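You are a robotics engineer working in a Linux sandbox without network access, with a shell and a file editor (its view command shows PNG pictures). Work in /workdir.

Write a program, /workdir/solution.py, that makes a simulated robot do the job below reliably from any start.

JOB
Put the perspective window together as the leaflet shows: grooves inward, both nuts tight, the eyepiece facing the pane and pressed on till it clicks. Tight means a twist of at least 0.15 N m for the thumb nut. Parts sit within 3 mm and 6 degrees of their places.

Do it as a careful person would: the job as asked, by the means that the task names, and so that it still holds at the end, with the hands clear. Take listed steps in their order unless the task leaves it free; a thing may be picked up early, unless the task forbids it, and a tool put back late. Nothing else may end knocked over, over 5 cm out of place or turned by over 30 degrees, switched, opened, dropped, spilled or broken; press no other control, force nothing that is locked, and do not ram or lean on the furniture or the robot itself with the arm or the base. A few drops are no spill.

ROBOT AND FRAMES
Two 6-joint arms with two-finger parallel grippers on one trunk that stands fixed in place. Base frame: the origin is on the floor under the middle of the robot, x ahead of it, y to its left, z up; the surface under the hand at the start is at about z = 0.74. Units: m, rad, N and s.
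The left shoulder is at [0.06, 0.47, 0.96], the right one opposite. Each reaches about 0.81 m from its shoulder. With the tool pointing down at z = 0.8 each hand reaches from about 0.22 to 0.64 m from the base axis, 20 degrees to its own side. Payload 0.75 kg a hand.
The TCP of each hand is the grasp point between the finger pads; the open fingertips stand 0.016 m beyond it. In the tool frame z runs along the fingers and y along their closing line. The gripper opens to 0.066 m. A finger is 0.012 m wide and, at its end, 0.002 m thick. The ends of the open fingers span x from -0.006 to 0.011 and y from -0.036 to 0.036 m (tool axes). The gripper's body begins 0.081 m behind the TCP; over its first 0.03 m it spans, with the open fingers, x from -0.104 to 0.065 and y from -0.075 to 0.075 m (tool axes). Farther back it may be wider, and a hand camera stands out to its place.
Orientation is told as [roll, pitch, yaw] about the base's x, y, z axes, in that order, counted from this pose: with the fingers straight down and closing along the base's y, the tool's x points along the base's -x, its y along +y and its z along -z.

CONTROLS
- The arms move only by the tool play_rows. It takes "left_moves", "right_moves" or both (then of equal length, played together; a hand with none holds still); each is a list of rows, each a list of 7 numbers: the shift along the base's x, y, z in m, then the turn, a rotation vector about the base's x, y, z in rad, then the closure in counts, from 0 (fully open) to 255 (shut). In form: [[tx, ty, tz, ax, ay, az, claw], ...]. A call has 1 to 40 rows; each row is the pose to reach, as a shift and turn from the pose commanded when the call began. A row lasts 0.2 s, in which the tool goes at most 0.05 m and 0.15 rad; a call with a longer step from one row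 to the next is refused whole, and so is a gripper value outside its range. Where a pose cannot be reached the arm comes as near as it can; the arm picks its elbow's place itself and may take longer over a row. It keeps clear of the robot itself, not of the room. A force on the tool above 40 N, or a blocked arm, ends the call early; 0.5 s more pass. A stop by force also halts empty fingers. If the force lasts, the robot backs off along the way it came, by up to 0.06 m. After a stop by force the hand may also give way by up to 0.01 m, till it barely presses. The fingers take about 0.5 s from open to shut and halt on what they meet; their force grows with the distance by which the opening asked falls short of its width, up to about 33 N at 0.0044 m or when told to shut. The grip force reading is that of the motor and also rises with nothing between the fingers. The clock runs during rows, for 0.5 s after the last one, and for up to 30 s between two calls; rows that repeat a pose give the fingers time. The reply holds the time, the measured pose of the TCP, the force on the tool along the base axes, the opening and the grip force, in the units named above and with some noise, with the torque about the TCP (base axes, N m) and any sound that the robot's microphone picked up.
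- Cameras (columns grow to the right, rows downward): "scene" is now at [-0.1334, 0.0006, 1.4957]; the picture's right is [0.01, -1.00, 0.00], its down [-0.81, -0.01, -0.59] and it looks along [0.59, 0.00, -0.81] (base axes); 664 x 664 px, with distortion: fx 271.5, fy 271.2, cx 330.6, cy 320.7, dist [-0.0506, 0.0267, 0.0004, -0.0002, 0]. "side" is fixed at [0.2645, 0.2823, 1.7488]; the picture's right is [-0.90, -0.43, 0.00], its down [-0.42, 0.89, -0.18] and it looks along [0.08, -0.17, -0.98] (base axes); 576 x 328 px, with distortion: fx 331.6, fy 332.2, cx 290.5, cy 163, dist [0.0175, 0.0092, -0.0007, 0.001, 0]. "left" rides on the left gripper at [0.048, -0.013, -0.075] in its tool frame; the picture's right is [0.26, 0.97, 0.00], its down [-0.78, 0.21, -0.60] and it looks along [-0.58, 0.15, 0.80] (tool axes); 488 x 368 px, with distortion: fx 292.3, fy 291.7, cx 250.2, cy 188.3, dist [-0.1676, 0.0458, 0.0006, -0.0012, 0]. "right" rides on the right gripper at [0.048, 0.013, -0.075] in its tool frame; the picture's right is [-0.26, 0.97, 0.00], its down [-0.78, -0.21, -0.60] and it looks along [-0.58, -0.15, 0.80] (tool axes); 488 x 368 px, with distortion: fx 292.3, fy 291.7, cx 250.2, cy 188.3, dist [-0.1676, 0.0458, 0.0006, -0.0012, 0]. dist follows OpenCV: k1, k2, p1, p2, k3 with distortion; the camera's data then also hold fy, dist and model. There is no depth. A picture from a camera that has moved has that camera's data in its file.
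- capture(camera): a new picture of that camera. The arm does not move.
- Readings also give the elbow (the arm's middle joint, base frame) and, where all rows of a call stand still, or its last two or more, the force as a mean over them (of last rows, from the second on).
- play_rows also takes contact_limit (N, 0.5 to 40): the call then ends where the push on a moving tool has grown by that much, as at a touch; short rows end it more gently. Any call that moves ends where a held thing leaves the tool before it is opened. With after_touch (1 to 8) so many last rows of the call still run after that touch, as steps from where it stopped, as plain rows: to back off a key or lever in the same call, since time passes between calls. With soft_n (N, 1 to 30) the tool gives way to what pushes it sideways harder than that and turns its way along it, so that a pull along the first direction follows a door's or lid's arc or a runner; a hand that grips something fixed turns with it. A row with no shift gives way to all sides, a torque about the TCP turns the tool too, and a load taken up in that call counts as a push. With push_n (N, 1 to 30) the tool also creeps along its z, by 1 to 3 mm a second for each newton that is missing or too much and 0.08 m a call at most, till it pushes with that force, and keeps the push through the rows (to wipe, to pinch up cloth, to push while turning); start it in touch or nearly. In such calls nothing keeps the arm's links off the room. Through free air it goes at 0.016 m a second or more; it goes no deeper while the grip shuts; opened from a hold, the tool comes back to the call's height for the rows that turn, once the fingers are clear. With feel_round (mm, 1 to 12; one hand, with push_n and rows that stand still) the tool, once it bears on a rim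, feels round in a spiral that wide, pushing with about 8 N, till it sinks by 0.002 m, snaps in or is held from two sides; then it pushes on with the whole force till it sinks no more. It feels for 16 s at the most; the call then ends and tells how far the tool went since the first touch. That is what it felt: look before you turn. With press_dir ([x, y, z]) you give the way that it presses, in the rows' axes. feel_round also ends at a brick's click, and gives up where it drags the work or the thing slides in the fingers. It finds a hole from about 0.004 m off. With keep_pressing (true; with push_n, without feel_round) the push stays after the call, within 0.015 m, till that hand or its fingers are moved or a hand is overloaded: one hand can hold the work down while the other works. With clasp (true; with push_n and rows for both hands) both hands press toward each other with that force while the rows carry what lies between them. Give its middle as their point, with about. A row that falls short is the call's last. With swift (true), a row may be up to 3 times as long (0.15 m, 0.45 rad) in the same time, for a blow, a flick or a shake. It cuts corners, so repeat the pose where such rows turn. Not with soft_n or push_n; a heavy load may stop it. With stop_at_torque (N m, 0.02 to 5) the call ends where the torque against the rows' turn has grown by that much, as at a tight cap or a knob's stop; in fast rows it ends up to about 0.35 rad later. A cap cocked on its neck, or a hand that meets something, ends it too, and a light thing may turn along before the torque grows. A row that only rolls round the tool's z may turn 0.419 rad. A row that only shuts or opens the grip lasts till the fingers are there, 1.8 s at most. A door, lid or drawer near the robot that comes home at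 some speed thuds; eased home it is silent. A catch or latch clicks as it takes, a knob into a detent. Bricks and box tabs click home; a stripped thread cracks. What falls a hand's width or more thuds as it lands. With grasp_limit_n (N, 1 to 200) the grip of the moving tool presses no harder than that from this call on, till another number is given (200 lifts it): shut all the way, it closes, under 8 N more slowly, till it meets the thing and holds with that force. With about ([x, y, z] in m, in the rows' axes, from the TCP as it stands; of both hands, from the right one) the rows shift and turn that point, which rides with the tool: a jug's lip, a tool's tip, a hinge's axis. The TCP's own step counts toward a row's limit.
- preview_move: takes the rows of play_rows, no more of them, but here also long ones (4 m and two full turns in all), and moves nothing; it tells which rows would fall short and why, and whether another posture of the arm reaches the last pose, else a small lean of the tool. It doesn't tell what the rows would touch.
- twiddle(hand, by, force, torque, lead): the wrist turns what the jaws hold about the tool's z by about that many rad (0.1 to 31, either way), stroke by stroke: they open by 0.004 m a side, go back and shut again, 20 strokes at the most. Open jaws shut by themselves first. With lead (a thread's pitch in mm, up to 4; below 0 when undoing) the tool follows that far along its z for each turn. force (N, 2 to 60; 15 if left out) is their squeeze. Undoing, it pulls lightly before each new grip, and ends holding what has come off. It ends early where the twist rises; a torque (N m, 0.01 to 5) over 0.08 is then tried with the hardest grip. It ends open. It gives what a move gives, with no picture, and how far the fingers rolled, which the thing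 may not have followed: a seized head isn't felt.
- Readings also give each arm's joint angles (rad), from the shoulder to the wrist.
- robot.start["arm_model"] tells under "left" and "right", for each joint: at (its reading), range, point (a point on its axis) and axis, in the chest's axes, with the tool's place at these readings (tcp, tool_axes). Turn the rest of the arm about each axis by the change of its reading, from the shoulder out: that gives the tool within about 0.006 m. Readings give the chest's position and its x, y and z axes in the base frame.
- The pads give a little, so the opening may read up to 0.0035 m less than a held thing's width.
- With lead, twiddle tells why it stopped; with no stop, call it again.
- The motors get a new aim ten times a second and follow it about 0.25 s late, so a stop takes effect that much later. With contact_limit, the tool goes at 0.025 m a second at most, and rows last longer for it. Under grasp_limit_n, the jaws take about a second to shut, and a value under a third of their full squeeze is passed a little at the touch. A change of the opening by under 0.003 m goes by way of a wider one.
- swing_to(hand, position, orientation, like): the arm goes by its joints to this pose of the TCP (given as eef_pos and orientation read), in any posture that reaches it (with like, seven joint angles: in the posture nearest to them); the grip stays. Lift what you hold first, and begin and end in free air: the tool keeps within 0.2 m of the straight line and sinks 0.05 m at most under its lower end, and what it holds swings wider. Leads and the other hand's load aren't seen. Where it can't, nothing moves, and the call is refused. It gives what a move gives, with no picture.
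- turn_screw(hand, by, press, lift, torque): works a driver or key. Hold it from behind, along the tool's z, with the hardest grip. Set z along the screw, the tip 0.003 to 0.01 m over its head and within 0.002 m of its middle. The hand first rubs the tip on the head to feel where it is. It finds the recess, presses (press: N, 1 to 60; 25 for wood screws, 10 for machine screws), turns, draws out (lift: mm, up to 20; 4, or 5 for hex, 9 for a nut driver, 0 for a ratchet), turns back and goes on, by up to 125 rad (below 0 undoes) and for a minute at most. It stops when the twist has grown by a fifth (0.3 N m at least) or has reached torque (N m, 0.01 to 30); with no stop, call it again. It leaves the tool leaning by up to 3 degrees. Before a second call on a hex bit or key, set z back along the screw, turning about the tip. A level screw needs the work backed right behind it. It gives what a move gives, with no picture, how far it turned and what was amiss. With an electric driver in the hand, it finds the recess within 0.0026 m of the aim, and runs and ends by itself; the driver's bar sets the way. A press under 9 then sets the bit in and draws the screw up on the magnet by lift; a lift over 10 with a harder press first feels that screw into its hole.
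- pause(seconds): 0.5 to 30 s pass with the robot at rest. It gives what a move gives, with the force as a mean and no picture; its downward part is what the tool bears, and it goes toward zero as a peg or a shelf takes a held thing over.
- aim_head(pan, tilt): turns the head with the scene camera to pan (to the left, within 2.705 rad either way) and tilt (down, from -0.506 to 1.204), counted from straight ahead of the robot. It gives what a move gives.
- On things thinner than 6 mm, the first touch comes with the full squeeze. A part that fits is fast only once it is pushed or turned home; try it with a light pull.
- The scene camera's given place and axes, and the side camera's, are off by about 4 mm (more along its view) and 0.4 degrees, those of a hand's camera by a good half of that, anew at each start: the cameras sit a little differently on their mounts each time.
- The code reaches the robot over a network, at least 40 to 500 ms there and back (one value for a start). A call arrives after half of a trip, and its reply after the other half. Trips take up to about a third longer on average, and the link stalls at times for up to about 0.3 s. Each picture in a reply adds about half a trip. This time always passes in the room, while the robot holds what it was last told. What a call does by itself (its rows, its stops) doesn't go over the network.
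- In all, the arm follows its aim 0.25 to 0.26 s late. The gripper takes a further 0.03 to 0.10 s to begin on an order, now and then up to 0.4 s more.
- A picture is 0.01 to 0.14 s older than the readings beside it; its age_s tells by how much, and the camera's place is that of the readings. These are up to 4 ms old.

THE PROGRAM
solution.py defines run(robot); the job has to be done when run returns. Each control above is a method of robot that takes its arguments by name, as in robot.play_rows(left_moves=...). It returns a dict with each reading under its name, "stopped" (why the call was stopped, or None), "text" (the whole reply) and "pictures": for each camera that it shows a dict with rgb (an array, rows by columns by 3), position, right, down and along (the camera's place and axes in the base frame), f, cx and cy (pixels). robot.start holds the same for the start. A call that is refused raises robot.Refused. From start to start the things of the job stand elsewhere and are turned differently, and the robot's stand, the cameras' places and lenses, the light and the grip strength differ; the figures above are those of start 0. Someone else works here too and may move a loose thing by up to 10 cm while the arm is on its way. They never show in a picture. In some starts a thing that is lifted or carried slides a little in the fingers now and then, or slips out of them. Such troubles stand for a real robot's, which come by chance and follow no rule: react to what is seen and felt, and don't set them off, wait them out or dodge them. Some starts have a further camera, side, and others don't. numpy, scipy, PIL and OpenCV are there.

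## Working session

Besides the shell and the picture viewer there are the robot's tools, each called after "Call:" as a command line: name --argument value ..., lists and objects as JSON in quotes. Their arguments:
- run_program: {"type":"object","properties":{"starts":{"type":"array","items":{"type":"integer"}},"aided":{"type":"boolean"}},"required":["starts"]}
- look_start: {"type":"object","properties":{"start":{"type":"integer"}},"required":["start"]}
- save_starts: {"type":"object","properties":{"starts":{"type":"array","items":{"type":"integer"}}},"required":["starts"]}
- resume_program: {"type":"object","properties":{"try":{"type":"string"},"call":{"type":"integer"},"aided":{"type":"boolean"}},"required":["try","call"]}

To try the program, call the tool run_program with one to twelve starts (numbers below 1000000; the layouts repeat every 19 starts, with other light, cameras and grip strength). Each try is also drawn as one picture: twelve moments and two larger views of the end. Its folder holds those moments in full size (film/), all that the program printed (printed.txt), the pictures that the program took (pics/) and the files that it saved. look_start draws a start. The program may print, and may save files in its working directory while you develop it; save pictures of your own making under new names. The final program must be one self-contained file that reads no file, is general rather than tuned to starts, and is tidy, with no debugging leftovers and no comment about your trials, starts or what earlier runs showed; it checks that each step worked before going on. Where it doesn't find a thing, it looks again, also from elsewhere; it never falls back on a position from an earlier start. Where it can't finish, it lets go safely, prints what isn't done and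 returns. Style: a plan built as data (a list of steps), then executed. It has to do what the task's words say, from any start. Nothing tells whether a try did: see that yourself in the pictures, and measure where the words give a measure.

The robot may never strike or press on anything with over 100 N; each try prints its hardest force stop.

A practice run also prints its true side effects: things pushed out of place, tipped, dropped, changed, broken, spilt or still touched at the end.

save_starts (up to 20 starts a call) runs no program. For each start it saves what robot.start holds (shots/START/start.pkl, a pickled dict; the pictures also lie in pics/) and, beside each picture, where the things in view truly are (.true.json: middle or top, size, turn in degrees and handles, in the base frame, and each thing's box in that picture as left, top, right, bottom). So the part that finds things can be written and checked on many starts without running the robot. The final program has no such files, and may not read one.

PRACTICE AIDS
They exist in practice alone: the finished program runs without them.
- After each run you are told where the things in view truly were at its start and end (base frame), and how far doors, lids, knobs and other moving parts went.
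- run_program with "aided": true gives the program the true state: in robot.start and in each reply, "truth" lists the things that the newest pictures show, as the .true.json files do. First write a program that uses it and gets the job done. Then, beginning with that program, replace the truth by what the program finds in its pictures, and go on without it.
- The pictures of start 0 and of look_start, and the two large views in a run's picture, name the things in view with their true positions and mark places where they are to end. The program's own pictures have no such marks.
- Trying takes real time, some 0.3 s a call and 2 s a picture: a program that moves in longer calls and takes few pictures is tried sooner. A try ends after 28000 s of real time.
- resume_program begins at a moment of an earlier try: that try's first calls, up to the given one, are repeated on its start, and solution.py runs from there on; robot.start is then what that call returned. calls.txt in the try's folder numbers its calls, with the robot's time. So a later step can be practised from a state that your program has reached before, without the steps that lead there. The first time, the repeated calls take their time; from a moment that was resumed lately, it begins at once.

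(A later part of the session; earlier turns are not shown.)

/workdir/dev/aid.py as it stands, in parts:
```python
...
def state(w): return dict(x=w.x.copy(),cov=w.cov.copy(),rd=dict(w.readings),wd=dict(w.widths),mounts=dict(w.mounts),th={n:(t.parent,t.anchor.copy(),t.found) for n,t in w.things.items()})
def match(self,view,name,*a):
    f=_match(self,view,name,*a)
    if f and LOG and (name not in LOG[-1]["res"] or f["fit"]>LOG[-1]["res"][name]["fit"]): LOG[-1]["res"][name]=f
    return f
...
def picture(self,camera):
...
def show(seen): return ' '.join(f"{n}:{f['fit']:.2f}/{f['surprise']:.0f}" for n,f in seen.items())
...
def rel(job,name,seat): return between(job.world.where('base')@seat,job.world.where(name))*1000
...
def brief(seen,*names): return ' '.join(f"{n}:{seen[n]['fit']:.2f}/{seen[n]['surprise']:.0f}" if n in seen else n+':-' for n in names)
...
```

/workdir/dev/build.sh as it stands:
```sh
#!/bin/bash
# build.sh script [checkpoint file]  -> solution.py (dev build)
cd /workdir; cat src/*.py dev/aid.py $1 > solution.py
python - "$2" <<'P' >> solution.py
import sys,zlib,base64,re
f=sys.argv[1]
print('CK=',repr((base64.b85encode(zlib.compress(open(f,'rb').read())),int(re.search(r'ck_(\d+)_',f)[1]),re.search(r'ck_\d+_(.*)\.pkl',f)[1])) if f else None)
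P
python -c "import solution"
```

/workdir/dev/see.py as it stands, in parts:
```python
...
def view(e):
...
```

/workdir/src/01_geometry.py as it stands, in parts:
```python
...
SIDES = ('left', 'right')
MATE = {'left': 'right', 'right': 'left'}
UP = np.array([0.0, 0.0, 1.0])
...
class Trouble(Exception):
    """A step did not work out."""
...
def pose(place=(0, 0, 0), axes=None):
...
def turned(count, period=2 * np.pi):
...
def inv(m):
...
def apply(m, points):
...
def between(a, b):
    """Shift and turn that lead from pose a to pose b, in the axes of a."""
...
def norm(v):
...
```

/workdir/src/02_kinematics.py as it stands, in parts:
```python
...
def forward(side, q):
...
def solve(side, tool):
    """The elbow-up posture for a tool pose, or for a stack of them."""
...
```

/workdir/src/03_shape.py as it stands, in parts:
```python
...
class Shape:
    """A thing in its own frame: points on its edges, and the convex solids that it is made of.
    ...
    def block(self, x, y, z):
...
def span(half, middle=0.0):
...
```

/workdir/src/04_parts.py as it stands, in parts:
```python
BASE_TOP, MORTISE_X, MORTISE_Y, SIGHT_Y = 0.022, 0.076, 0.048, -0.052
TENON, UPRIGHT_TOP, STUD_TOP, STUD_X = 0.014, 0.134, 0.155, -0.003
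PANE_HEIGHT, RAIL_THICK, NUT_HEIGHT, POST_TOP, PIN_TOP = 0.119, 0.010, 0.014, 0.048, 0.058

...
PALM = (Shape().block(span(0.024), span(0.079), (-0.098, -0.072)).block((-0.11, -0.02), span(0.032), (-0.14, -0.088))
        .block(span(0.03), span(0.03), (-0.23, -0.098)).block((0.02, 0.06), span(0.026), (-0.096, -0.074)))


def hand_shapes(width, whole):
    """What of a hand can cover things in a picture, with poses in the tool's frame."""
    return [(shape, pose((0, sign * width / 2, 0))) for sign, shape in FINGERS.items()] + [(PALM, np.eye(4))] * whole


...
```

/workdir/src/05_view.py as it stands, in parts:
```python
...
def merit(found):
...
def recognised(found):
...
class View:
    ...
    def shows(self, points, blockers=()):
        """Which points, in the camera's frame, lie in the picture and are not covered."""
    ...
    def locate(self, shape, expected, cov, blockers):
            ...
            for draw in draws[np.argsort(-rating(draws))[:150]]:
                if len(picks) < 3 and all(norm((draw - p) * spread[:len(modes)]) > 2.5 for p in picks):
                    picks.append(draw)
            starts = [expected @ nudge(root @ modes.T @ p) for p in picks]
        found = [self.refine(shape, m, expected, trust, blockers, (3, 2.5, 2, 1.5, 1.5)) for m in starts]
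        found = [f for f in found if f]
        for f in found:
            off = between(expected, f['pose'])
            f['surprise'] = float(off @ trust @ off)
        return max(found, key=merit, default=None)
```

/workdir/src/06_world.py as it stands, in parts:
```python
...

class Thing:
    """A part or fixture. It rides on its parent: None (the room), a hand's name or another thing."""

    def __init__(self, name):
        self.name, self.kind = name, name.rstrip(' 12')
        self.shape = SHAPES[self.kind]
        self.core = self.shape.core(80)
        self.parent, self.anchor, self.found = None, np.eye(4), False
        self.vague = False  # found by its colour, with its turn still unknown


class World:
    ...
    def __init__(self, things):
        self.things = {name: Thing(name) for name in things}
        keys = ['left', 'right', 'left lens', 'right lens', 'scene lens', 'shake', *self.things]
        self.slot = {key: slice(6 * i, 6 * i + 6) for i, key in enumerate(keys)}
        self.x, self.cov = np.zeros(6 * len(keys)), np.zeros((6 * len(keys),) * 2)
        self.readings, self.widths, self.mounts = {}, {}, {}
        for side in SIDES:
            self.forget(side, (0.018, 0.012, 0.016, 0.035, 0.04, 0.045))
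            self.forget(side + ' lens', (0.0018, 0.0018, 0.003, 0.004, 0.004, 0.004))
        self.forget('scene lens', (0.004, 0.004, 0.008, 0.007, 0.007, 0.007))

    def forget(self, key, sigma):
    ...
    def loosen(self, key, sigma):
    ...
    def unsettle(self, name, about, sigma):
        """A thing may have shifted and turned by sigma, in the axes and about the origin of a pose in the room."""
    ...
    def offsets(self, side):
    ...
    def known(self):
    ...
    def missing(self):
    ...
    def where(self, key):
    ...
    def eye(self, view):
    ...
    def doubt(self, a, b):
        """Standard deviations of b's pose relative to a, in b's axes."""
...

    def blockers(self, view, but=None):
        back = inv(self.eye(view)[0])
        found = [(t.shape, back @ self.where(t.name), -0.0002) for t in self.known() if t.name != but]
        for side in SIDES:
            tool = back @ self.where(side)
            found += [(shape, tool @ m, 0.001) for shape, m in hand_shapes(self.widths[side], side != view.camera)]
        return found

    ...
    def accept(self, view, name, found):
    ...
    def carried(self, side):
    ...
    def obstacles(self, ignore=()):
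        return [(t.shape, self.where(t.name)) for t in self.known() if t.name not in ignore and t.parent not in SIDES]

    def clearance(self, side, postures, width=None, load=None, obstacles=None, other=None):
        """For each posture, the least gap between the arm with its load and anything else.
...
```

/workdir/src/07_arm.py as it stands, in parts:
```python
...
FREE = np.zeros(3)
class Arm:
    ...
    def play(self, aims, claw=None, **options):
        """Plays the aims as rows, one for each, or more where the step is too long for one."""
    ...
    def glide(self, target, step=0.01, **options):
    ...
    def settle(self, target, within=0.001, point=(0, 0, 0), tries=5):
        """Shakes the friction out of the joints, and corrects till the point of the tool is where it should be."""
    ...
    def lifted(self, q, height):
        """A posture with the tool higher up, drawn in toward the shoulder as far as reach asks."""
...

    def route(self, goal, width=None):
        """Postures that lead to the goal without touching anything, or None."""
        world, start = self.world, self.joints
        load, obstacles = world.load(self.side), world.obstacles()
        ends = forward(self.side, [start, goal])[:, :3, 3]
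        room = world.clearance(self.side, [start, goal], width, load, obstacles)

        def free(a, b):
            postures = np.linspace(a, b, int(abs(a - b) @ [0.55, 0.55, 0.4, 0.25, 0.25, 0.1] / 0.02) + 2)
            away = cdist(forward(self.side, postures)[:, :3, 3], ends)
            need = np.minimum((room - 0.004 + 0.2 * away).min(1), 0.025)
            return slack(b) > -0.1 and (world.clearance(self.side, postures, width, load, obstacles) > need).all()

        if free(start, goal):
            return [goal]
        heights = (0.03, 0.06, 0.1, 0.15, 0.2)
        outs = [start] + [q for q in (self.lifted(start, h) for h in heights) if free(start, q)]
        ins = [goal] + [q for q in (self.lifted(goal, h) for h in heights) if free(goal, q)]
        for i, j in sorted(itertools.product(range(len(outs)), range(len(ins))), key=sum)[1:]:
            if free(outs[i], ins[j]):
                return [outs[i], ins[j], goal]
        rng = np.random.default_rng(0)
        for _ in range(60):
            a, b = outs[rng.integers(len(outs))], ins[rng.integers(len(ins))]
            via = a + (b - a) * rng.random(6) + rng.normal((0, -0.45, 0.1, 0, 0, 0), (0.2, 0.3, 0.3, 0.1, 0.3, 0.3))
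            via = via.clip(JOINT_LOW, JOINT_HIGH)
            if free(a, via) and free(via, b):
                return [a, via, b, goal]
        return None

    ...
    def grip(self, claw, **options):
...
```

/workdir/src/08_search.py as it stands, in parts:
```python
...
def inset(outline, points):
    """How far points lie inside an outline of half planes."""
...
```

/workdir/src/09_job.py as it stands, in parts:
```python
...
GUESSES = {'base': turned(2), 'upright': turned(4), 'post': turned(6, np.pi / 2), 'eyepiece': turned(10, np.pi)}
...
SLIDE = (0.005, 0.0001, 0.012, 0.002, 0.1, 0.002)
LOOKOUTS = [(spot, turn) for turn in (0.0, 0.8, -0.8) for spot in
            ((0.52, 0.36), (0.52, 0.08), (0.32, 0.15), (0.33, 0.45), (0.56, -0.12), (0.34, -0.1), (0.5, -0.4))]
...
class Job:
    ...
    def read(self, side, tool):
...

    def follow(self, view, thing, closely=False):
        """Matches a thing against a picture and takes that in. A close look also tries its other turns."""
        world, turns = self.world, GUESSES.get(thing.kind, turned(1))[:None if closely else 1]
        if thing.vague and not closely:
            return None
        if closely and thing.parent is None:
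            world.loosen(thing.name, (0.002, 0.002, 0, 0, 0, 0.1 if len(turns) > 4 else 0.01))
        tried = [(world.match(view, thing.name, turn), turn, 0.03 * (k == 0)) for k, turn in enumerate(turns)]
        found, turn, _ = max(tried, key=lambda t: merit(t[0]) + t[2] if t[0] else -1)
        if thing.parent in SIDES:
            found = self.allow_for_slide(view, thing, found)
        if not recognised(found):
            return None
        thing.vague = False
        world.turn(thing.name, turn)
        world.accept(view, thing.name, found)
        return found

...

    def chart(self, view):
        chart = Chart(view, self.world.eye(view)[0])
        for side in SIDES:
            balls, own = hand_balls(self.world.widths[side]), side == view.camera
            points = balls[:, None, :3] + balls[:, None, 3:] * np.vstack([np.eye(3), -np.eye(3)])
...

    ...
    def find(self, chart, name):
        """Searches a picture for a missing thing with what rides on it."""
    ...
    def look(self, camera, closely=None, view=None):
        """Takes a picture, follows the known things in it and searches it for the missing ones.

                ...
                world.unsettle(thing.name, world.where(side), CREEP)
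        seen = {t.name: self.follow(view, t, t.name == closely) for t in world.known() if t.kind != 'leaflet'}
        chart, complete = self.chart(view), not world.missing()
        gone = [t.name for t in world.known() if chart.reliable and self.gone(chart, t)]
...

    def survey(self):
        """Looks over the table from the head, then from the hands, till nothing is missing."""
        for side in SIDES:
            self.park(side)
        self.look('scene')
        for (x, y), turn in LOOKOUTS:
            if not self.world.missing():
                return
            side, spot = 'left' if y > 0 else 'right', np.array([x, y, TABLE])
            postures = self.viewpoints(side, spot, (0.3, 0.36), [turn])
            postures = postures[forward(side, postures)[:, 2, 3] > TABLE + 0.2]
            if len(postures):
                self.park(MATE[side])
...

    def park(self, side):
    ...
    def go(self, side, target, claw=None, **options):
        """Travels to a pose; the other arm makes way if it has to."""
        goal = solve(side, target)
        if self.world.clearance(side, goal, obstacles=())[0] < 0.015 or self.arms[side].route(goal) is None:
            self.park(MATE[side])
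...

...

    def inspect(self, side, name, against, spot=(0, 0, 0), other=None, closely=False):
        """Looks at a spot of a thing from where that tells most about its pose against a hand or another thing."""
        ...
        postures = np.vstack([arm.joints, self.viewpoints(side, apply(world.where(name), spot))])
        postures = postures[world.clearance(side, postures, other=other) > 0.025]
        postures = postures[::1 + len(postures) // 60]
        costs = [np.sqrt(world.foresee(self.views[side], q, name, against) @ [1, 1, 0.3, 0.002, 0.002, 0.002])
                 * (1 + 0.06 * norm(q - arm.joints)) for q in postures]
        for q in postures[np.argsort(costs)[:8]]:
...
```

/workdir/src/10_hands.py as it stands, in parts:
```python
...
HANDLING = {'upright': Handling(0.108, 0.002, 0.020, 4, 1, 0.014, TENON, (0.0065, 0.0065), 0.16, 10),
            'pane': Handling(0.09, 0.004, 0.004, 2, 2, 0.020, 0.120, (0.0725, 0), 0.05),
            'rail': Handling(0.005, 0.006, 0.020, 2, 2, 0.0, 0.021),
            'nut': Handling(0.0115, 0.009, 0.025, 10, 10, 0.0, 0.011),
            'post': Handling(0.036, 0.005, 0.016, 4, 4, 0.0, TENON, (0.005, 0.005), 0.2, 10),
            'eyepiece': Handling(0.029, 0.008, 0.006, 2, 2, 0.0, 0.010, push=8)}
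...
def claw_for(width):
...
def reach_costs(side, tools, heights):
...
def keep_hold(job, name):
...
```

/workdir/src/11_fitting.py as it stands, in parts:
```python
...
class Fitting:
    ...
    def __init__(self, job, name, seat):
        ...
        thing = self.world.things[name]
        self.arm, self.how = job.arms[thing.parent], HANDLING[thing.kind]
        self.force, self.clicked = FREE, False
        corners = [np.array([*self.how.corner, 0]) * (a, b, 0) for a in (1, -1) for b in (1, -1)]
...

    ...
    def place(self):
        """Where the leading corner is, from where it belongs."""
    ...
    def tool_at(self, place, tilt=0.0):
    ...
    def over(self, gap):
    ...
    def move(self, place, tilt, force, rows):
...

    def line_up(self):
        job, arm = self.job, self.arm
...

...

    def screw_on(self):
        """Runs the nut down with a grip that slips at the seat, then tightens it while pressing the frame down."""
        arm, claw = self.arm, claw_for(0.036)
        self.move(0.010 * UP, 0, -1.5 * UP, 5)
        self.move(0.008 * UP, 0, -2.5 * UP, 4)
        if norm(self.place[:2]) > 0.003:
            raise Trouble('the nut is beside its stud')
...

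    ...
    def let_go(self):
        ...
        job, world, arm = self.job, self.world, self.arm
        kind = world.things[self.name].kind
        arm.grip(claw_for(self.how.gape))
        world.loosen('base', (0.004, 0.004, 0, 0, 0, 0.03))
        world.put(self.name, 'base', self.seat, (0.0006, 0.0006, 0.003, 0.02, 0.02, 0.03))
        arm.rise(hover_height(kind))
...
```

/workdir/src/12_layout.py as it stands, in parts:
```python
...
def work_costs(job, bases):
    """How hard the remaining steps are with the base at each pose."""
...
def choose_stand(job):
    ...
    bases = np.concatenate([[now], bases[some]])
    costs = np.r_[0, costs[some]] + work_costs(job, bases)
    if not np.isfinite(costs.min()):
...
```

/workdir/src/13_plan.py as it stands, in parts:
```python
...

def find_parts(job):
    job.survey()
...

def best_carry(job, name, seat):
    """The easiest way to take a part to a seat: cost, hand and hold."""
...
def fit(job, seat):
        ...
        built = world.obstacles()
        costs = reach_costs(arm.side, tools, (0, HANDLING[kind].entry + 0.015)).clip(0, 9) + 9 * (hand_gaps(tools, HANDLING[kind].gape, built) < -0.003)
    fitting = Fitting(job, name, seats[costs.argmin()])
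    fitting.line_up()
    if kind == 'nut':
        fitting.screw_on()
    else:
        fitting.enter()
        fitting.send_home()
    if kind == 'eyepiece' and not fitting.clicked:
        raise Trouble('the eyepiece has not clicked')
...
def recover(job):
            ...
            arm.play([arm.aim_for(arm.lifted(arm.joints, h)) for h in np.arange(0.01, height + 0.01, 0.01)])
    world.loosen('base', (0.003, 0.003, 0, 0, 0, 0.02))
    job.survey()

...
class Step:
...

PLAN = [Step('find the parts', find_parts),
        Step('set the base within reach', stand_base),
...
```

View /tmp/m.png

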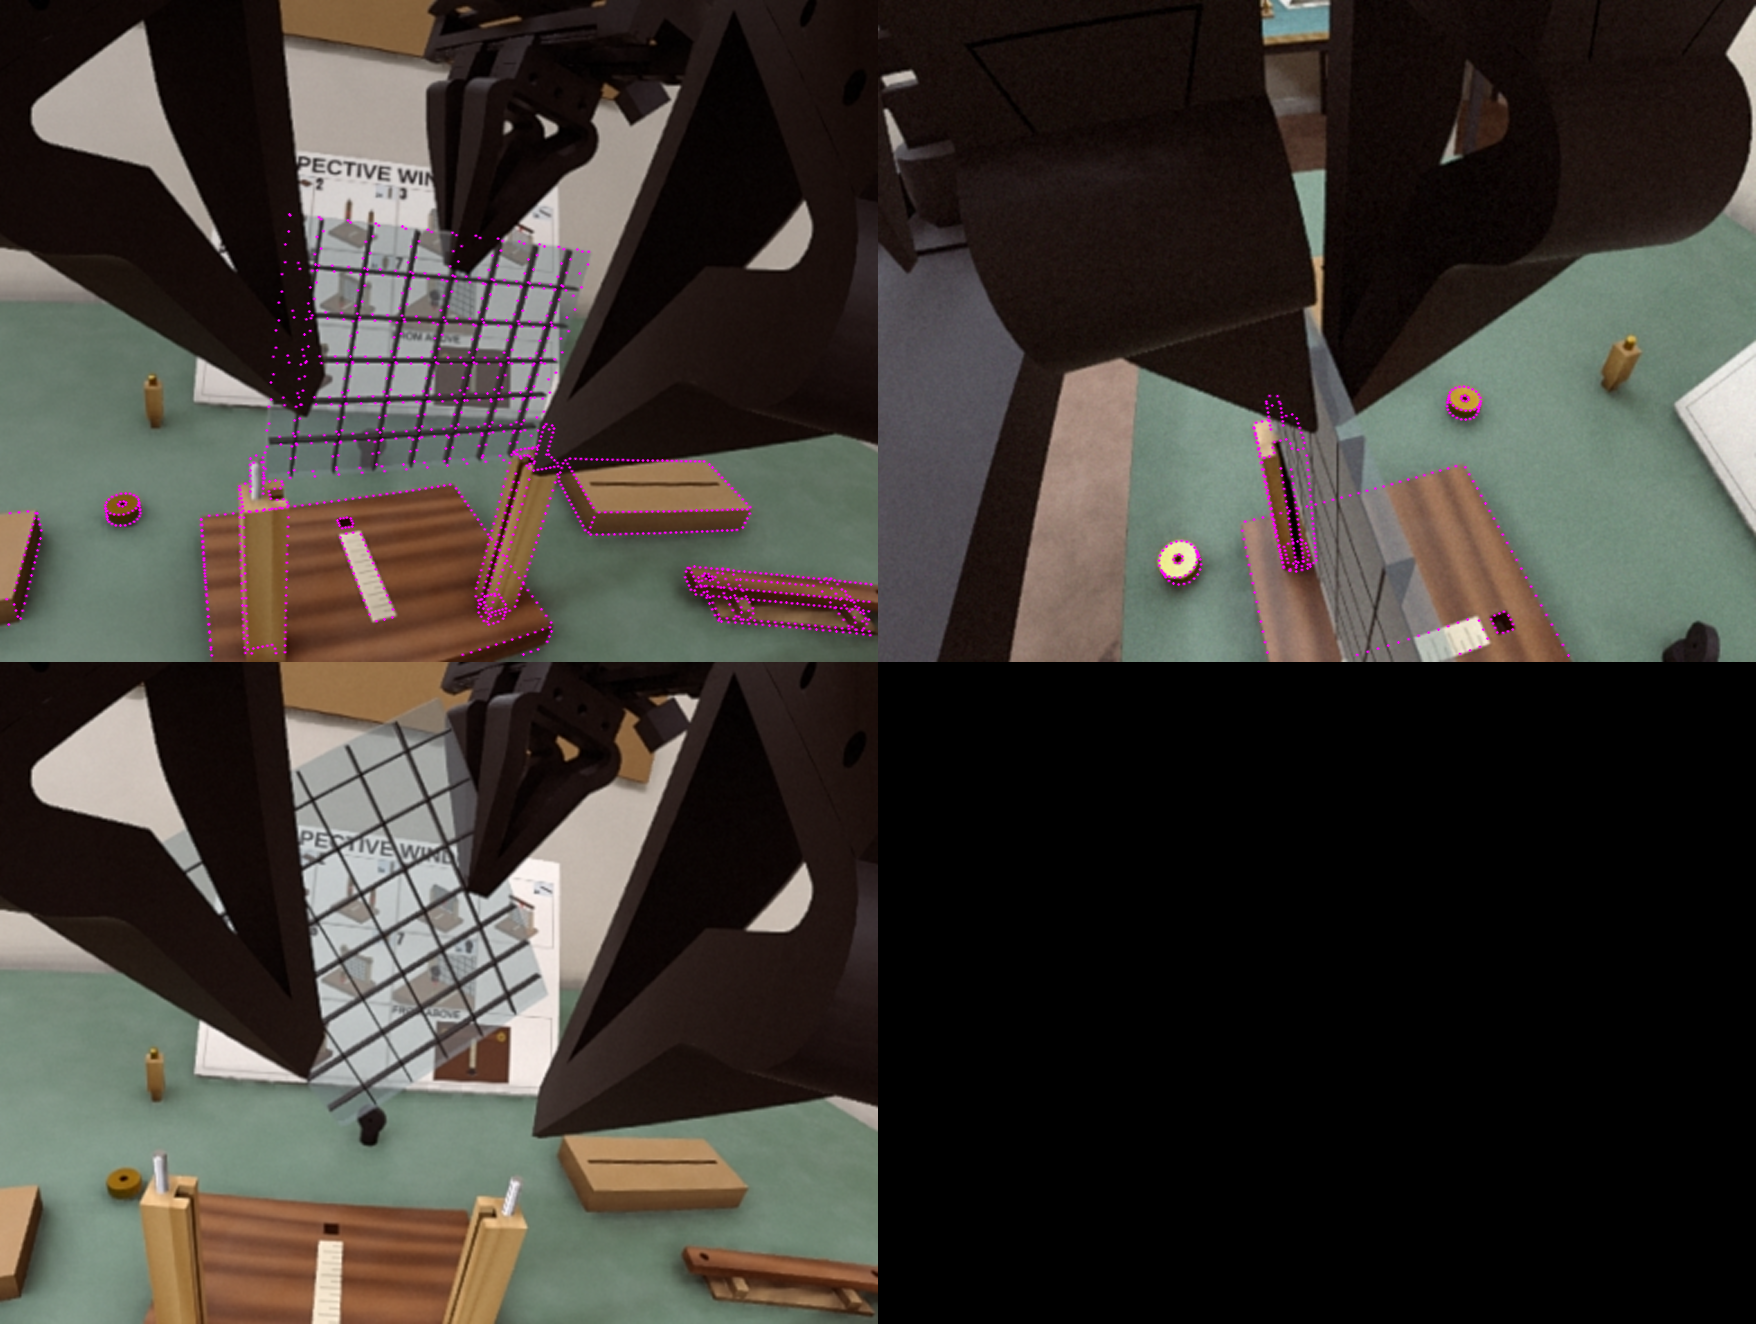

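```bash
cd /workdir
cat > dev/ed.py <<'P'
def sub(f,a,b):
    import glob
    f=glob.glob('/workdir/src/'+f+'*')[0] if f[:2].isdigit() else f
    s=open(f).read(); assert s.count(a)==1,(f,a,s.count(a)); open(f,'w').write(s.replace(a,b))
def cut(f,a,b,new):
    """replace from the start of a up to (not including) b"""
    import glob
    f=glob.glob('/workdir/src/'+f+'*')[0] if f[:2].isdigit() else f
    s=open(f).read(); assert s.count(a)==1,(f,a,s.count(a)); i=s.index(a); j=s.index(b,i+len(a)) if b else len(s)
    open(f,'w').write(s[:i]+new+s[j:])
P
python - <<'P'
from dev.ed import *
sub('04',"def hand_shapes(","""TRUNK = Shape().block((-0.3, 0.182), span(0.6), (0.78, 0.832))
for middle in span(0.47):
    TRUNK.block(span(0.085, 0.06), span(0.085, middle), (0.832, 0.93))


def hand_shapes(""")
sub('04',"(0.02, 0.06), span(0.026), (-0.096, -0.074)))\n\n\nTRUNK","(0.02, 0.06), span(0.026), (-0.096, -0.074)))\nTRUNK")
sub('06',"        return [(t.shape, self.where(t.name)) for t in self.known() if t.name not in ignore and t.parent not in SIDES]",
"""        things = [t for t in self.known() if t.name not in ignore and t.parent not in SIDES]
        return [(TRUNK, np.eye(4))] + [(t.shape, self.where(t.name)) for t in things]""")
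cut('06',"    def blockers(self","    def match(",'''    def blockers(self, view, but=None, things=True):
        back = inv(self.eye(view)[0])
        found = [(t.shape, back @ self.where(t.name), -0.0002) for t in self.known() if things and t.name != but]
        for side in SIDES:
            tool = back @ self.where(side)
            found += [(shape, tool @ m, 0.001) for shape, m in hand_shapes(self.widths[side], side != view.camera)]
        return found

    def in_sight(self, view):
        """For each known thing, the share of it that a picture shows past the hands."""
        back, hands = inv(self.eye(view)[0]), self.blockers(view, things=False)
        return {t: view.shows(apply(back @ self.where(t.name), t.core), hands).mean() for t in self.known() if t.kind != 'leaflet'}

''')
sub('06',"""            self.forget(side, (0.018, 0.012, 0.016, 0.035, 0.04, 0.045))
            self.forget(side + ' lens', (0.0018, 0.0018, 0.003, 0.004, 0.004, 0.004))
        self.forget('scene lens', (0.004, 0.004, 0.008, 0.007, 0.007, 0.007))
""","""            self.forget(side, JOINT_ERROR)
            self.forget(side + ' lens', (0.0018, 0.0018, 0.003, 0.004, 0.004, 0.004))
        self.forget('scene lens', (0.004, 0.004, 0.008, 0.007, 0.007, 0.007))
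""")
sub('06',"class Thing:","JOINT_ERROR = np.array([0.018, 0.012, 0.016, 0.035, 0.04, 0.045])\n\n\nclass Thing:")
sub('05',"f['surprise'] = float(off @ trust @ off)","f['surprise'], f['spread'] = float(off @ trust @ off), spread[0]")
cut('09',"    def follow(self","    def chart(self",'''    def follow(self, view, thing, share=1.0, closely=False):
        """Matches a thing against a picture and takes that in. A close look also tries its other turns."""
        world, turns = self.world, GUESSES.get(thing.kind, turned(1))[:None if closely else 1]
        if thing.vague and not closely:
            return None
        if closely and thing.parent is None:
            world.loosen(thing.name, (0.002, 0.002, 0, 0, 0, 0.1 if len(turns) > 4 else 0.01))
        tried = [(world.match(view, thing.name, turn), turn, 0.03 * (k == 0)) for k, turn in enumerate(turns)]
        found, turn, _ = max(tried, key=lambda t: merit(t[0]) + t[2] if t[0] else -1)
        if found and found['spread'] > 5 and thing.parent not in SIDES and (share < 0.55 or found['fit'] < 0.55):
            return None
        if found and thing.parent in SIDES:
            found = self.widely(view, thing, found, world.where(thing.parent), SLIDE, 0.55)
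        elif found and thing.parent is None and not thing.vague and found['fit'] < 0.65 and share > 0.55:
            found = self.widely(view, thing, found, world.where(thing.name), SHOVE, 0.7, turn)
        if not recognised(found):
            return None
        thing.vague = False
        world.turn(thing.name, turn)
        world.accept(view, thing.name, found)
        return found

    def widely(self, view, thing, found, about, sigma, least, turn=np.eye(4)):
        """A thing may have slid or been shoved; the match that allows for it is taken where it is clearly better."""
        world, cov = self.world, self.world.cov.copy()
        world.unsettle(thing.name, about, sigma)
        moved = world.match(view, thing.name, turn)
        if recognised(moved) and moved['fit'] > max(found['fit'] + 0.08, least):
            print('   MOVED', thing.name, between(inv(world.eye(view)[0]) @ world.where(thing.name) @ turn, moved['pose']) * 1000, round(found['fit'], 2), round(moved['fit'], 2))
            return moved
        world.cov = cov
        return found

''')
sub('09',"LOOKOUTS =","SHOVE = (0.012, 0.012, 0, 0, 0, 0.1)\nLOOKOUTS =")
sub('09',"""        seen = {t.name: self.follow(view, t, t.name == closely) for t in world.known() if t.kind != 'leaflet'}
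""","""        shares = world.in_sight(view)
        plainest = sorted(shares, key=lambda t: (t.parent in SIDES, t.parent is not None, -shares[t] ** 2 * len(t.shape.marks)))
        seen = {t.name: self.follow(view, t, shares[t], t.name == closely) for t in plainest if shares[t] > 0.1}
""")
cut('09',"    def survey(self","        for (x, y), turn in LOOKOUTS",'''    def survey(self):
        """Looks over the table from the head, sets the hands' cameras by the base, and looks on till nothing is missing."""
        for side in SIDES:
            self.park(side)
        self.look('scene')
        for side in SIDES:
            if self.world.things['base'].found and not self.world.carried(side):
                self.park(MATE[side])
                if not any('base' in self.inspect(side, 'base', side, closely=True) for _ in range(3)):
                    raise Trouble('the base is not recognised')
                self.inspect(side, 'base', side)
''')
sub('09',"self.arms[side].route(goal) is None:","self.arms[side].route(goal, detours=0) is None:")
sub('07',"def route(self, goal, width=None):","def route(self, goal, width=None, detours=100):")
sub('07',"for _ in range(60):","for _ in range(detours):")
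sub('07',"""            away = cdist(forward(self.side, postures)[:, :3, 3], ends)
            need = np.minimum((room - 0.004 + 0.2 * away).min(1), 0.025)
""","""            places = forward(self.side, postures)[:, :3, 3]
            if load and inset(self.job.table, places).min() < min(0.04, inset(self.job.table, ends).min() - 0.01):
                return False
            need = np.minimum((room - 0.004 + 0.2 * cdist(places, ends)).min(1), 0.04 if load else 0.025)
""")
sub('07','"""Postures that lead to the goal without touching anything, or None."""','"""Postures that lead to the goal without touching anything, with any load kept over the table; or None."""')
cut('13',"def find_parts(","def best_carry(","")
sub('13',"Step('find the parts', find_parts)","Step('find the parts', Job.survey)")
sub('13',"""    world.loosen('base', (0.003, 0.003, 0, 0, 0, 0.02))
    job.survey()""","""        world.loosen(side, 0.4 * JOINT_ERROR)
    for thing in world.known():
        if thing.parent is None:
            world.loosen(thing.name, (0.003, 0.003, 0, 0, 0, 0.02))
    job.survey()""")
sub('12',"np.r_[0, costs[some]] + work_costs(job, bases)","np.r_[0, costs[some]] + work_costs(job, np.concatenate([[now], pose((0.012, 0, 0)) @ bases[1:]]))")

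cut('11',"    def line_up(self)","    def screw_on(",'''    def watch(self):
        """Looks at part and base from both hands, and from elsewhere if they do not show."""
        job, arm, mate = self.job, self.arm, MATE[self.arm.side]
        keep_hold(job, self.name)
        seen = {**job.look(arm.side), **job.look(mate)}
        for _ in range(3):
            print(brief(seen, self.name, 'base'), self.place * 1000, rel(self.job, self.name, self.seat)[3:], self.world.doubt('base', self.name) * 1000)
            if {self.name, 'base'} <= set(seen) and self.world.doubt('base', self.name)[:3].max() < 0.001:
                return
            ahead = solve(arm.side, np.array([arm.tool, self.over(0), self.tool_at(FREE)]))
            seen.update(job.inspect(mate, self.name, 'base', other=ahead, afresh=True))
        raise Trouble('the %s and the base are not seen well enough' % self.name)

    def approach(self):
        job, arm = self.job, self.arm
        job.go(arm.side, forward(arm.side, arm.lifted(solve(arm.side, self.over(0)), 0.03)))
        keep_hold(job, self.name)
        job.look(arm.side)
        ahead = solve(arm.side, np.array([arm.tool, self.over(0), self.tool_at(FREE)]))
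        if self.name not in job.inspect(MATE[arm.side], self.name, 'base', other=ahead):
            self.watch()

    def hold_at(self, target, point):
        """Settles a point of the tool at a target, which is worked out anew after each look."""
        for _ in range(3):
            self.arm.settle(target(), 0.0008, point)
            self.force = FREE
            self.watch()
            if norm(apply(self.arm.tool, point) - apply(target(), point)) < 0.0014:
                return

    def line_up(self):
        self.arm.glide(self.over(0.005))
        self.hold_at(lambda: self.over(0.003), self.point)

    def enter(self):
        """Sets the leading corner in, slides it to the wall and brings the part upright. Tells whether it is in."""
        how, mouth = self.how, self.how.entry * UP
        self.move(mouth - 0.003 * self.way - 0.001 * UP, how.tilt, -1.5 * UP, 5)
        for push in (0.3, 0.8, 1.3, 1.8):
            if self.place[2] < how.entry - 0.003 and self.place @ self.way > -0.001:
                break
            self.move(mouth - 0.003 * UP, how.tilt, push * self.way - 2 * UP, 4)
        if self.place[2] > how.entry - 0.002:
            return False
        aside, depth = self.place * (1, 1, 0), 0.006
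        if self.kind == 'pane':
            # The far corner has a groove of its own to find.
            aside, depth = 0.002 * self.way, 2 * how.corner[0] * how.tilt
            far = apply(inv(self.arm.tool) @ self.world.where(self.name), -self.corner)
            self.hold_at(lambda: self.tool_at(aside + mouth - (depth - 0.003) * UP, how.tilt), far)
            self.move(aside + mouth - (depth + 0.005) * UP, how.tilt, -1.5 * UP, 6)
            if not self.is_in():
                return False
            aside, depth = FREE, depth + 0.005
        if how.tilt:
            self.move(aside + mouth - depth * UP, 0, -2 * UP, 10)
        return self.is_in()

    def is_in(self):
        self.touched()
        self.watch()
        ends = apply(inv(self.frame) @ self.world.where(self.name), self.ends)
        print('   ends', (ends - self.ends).ravel() * 1000)
        return ends[:, 2].max() < self.how.entry - 0.002 and norm((ends - self.ends)[:, :2]).max() < 0.006

    def touched(self):
        """The base is light and what stands on it has play."""
        self.world.loosen('base', (0.002, 0.002, 0, 0, 0, 0.015))
        for name in self.job.fitted.values():
            self.world.loosen(name, (0.0005, 0.0005, 0, 0.012, 0.012, 0.01))

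    def back_off(self):
        self.move(self.place * (1, 1, 0) + (self.how.entry + 0.008) * UP, 0, FREE, 8)
        self.touched()

    def send_home(self):
        aside = self.place * (1, 1, 0)
        self.move(aside, 0, -2 * UP, 4 + int(self.how.entry / 0.005))
        self.move(aside, 0, -self.how.push * UP, 4)
        self.move(self.place, 0, FREE, 4)
        if self.place[2] > 0.003:
            raise Trouble('the %s did not go home' % self.name)

''')
sub('11',"""        self.arm, self.how = job.arms[thing.parent], HANDLING[thing.kind]
""","""        self.arm, self.kind, self.how = job.arms[thing.parent], thing.kind, HANDLING[thing.kind]
        self.ends = np.outer((1, -1), (STUD_SPREAD * (thing.kind in ('pane', 'rail')), 0, 0))
""")
sub('11',"""        self.move(0.010 * UP, 0, -1.5 * UP, 5)
        self.move(0.008 * UP, 0, -2.5 * UP, 4)
""","""        self.line_up()
        self.move(0.010 * UP, 0, -1.5 * UP, 5)
        self.move(0.008 * UP, 0, -2.5 * UP, 4)
""")
sub('11',"    def screw_on(",'''    def push_in(self):
        for _ in range(6):
            self.line_up()
            if self.enter():
                return self.send_home()
            self.back_off()
        raise Trouble('the %s does not enter' % self.name)

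    def screw_on(''')
sub('11',"""        kind = world.things[self.name].kind
        arm.grip(claw_for(self.how.gape))
        world.loosen('base', (0.004, 0.004, 0, 0, 0, 0.03))
""","""        kind = self.kind
        arm.grip(claw_for(self.how.gape))
        self.touched()
""")
sub('04',"PANE_HEIGHT, RAIL_THICK","STUD_SPREAD = MORTISE_X - STUD_X\nPANE_HEIGHT, RAIL_THICK")
sub('10',"0.120, (0.0725, 0), 0.05)","0.120, (0.0725, 0), 0.06)")
sub('13',"""    fitting.line_up()
    if kind == 'nut':
        fitting.screw_on()
    else:
        fitting.enter()
        fitting.send_home()
""","""    fitting.approach()
    if kind == 'nut':
        fitting.screw_on()
    else:
        fitting.push_in()
""")
sub('13',"""        costs = reach_costs(arm.side, tools, (0, HANDLING[kind].entry + 0.015)).clip(0, 9) + 9 *""","""        costs = 0.15 * abs(solve(arm.side, tools) - arm.joints).max(1)
        costs += reach_costs(arm.side, tools, (0, HANDLING[kind].entry + 0.015)).clip(0, 9) + 9 *""")
sub('09',"other=None, closely=False):","other=None, closely=False, afresh=False):")
sub('09',"""        postures = postures[world.clearance(side, postures, other=other) > 0.025]
""","""        postures = postures[world.clearance(side, postures, other=other) > 0.025]
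        if afresh:
            postures = postures[norm(postures - arm.joints) > 0.4]
""")
P
dev/build.sh dev/full.py
```

```text
(no output)
```

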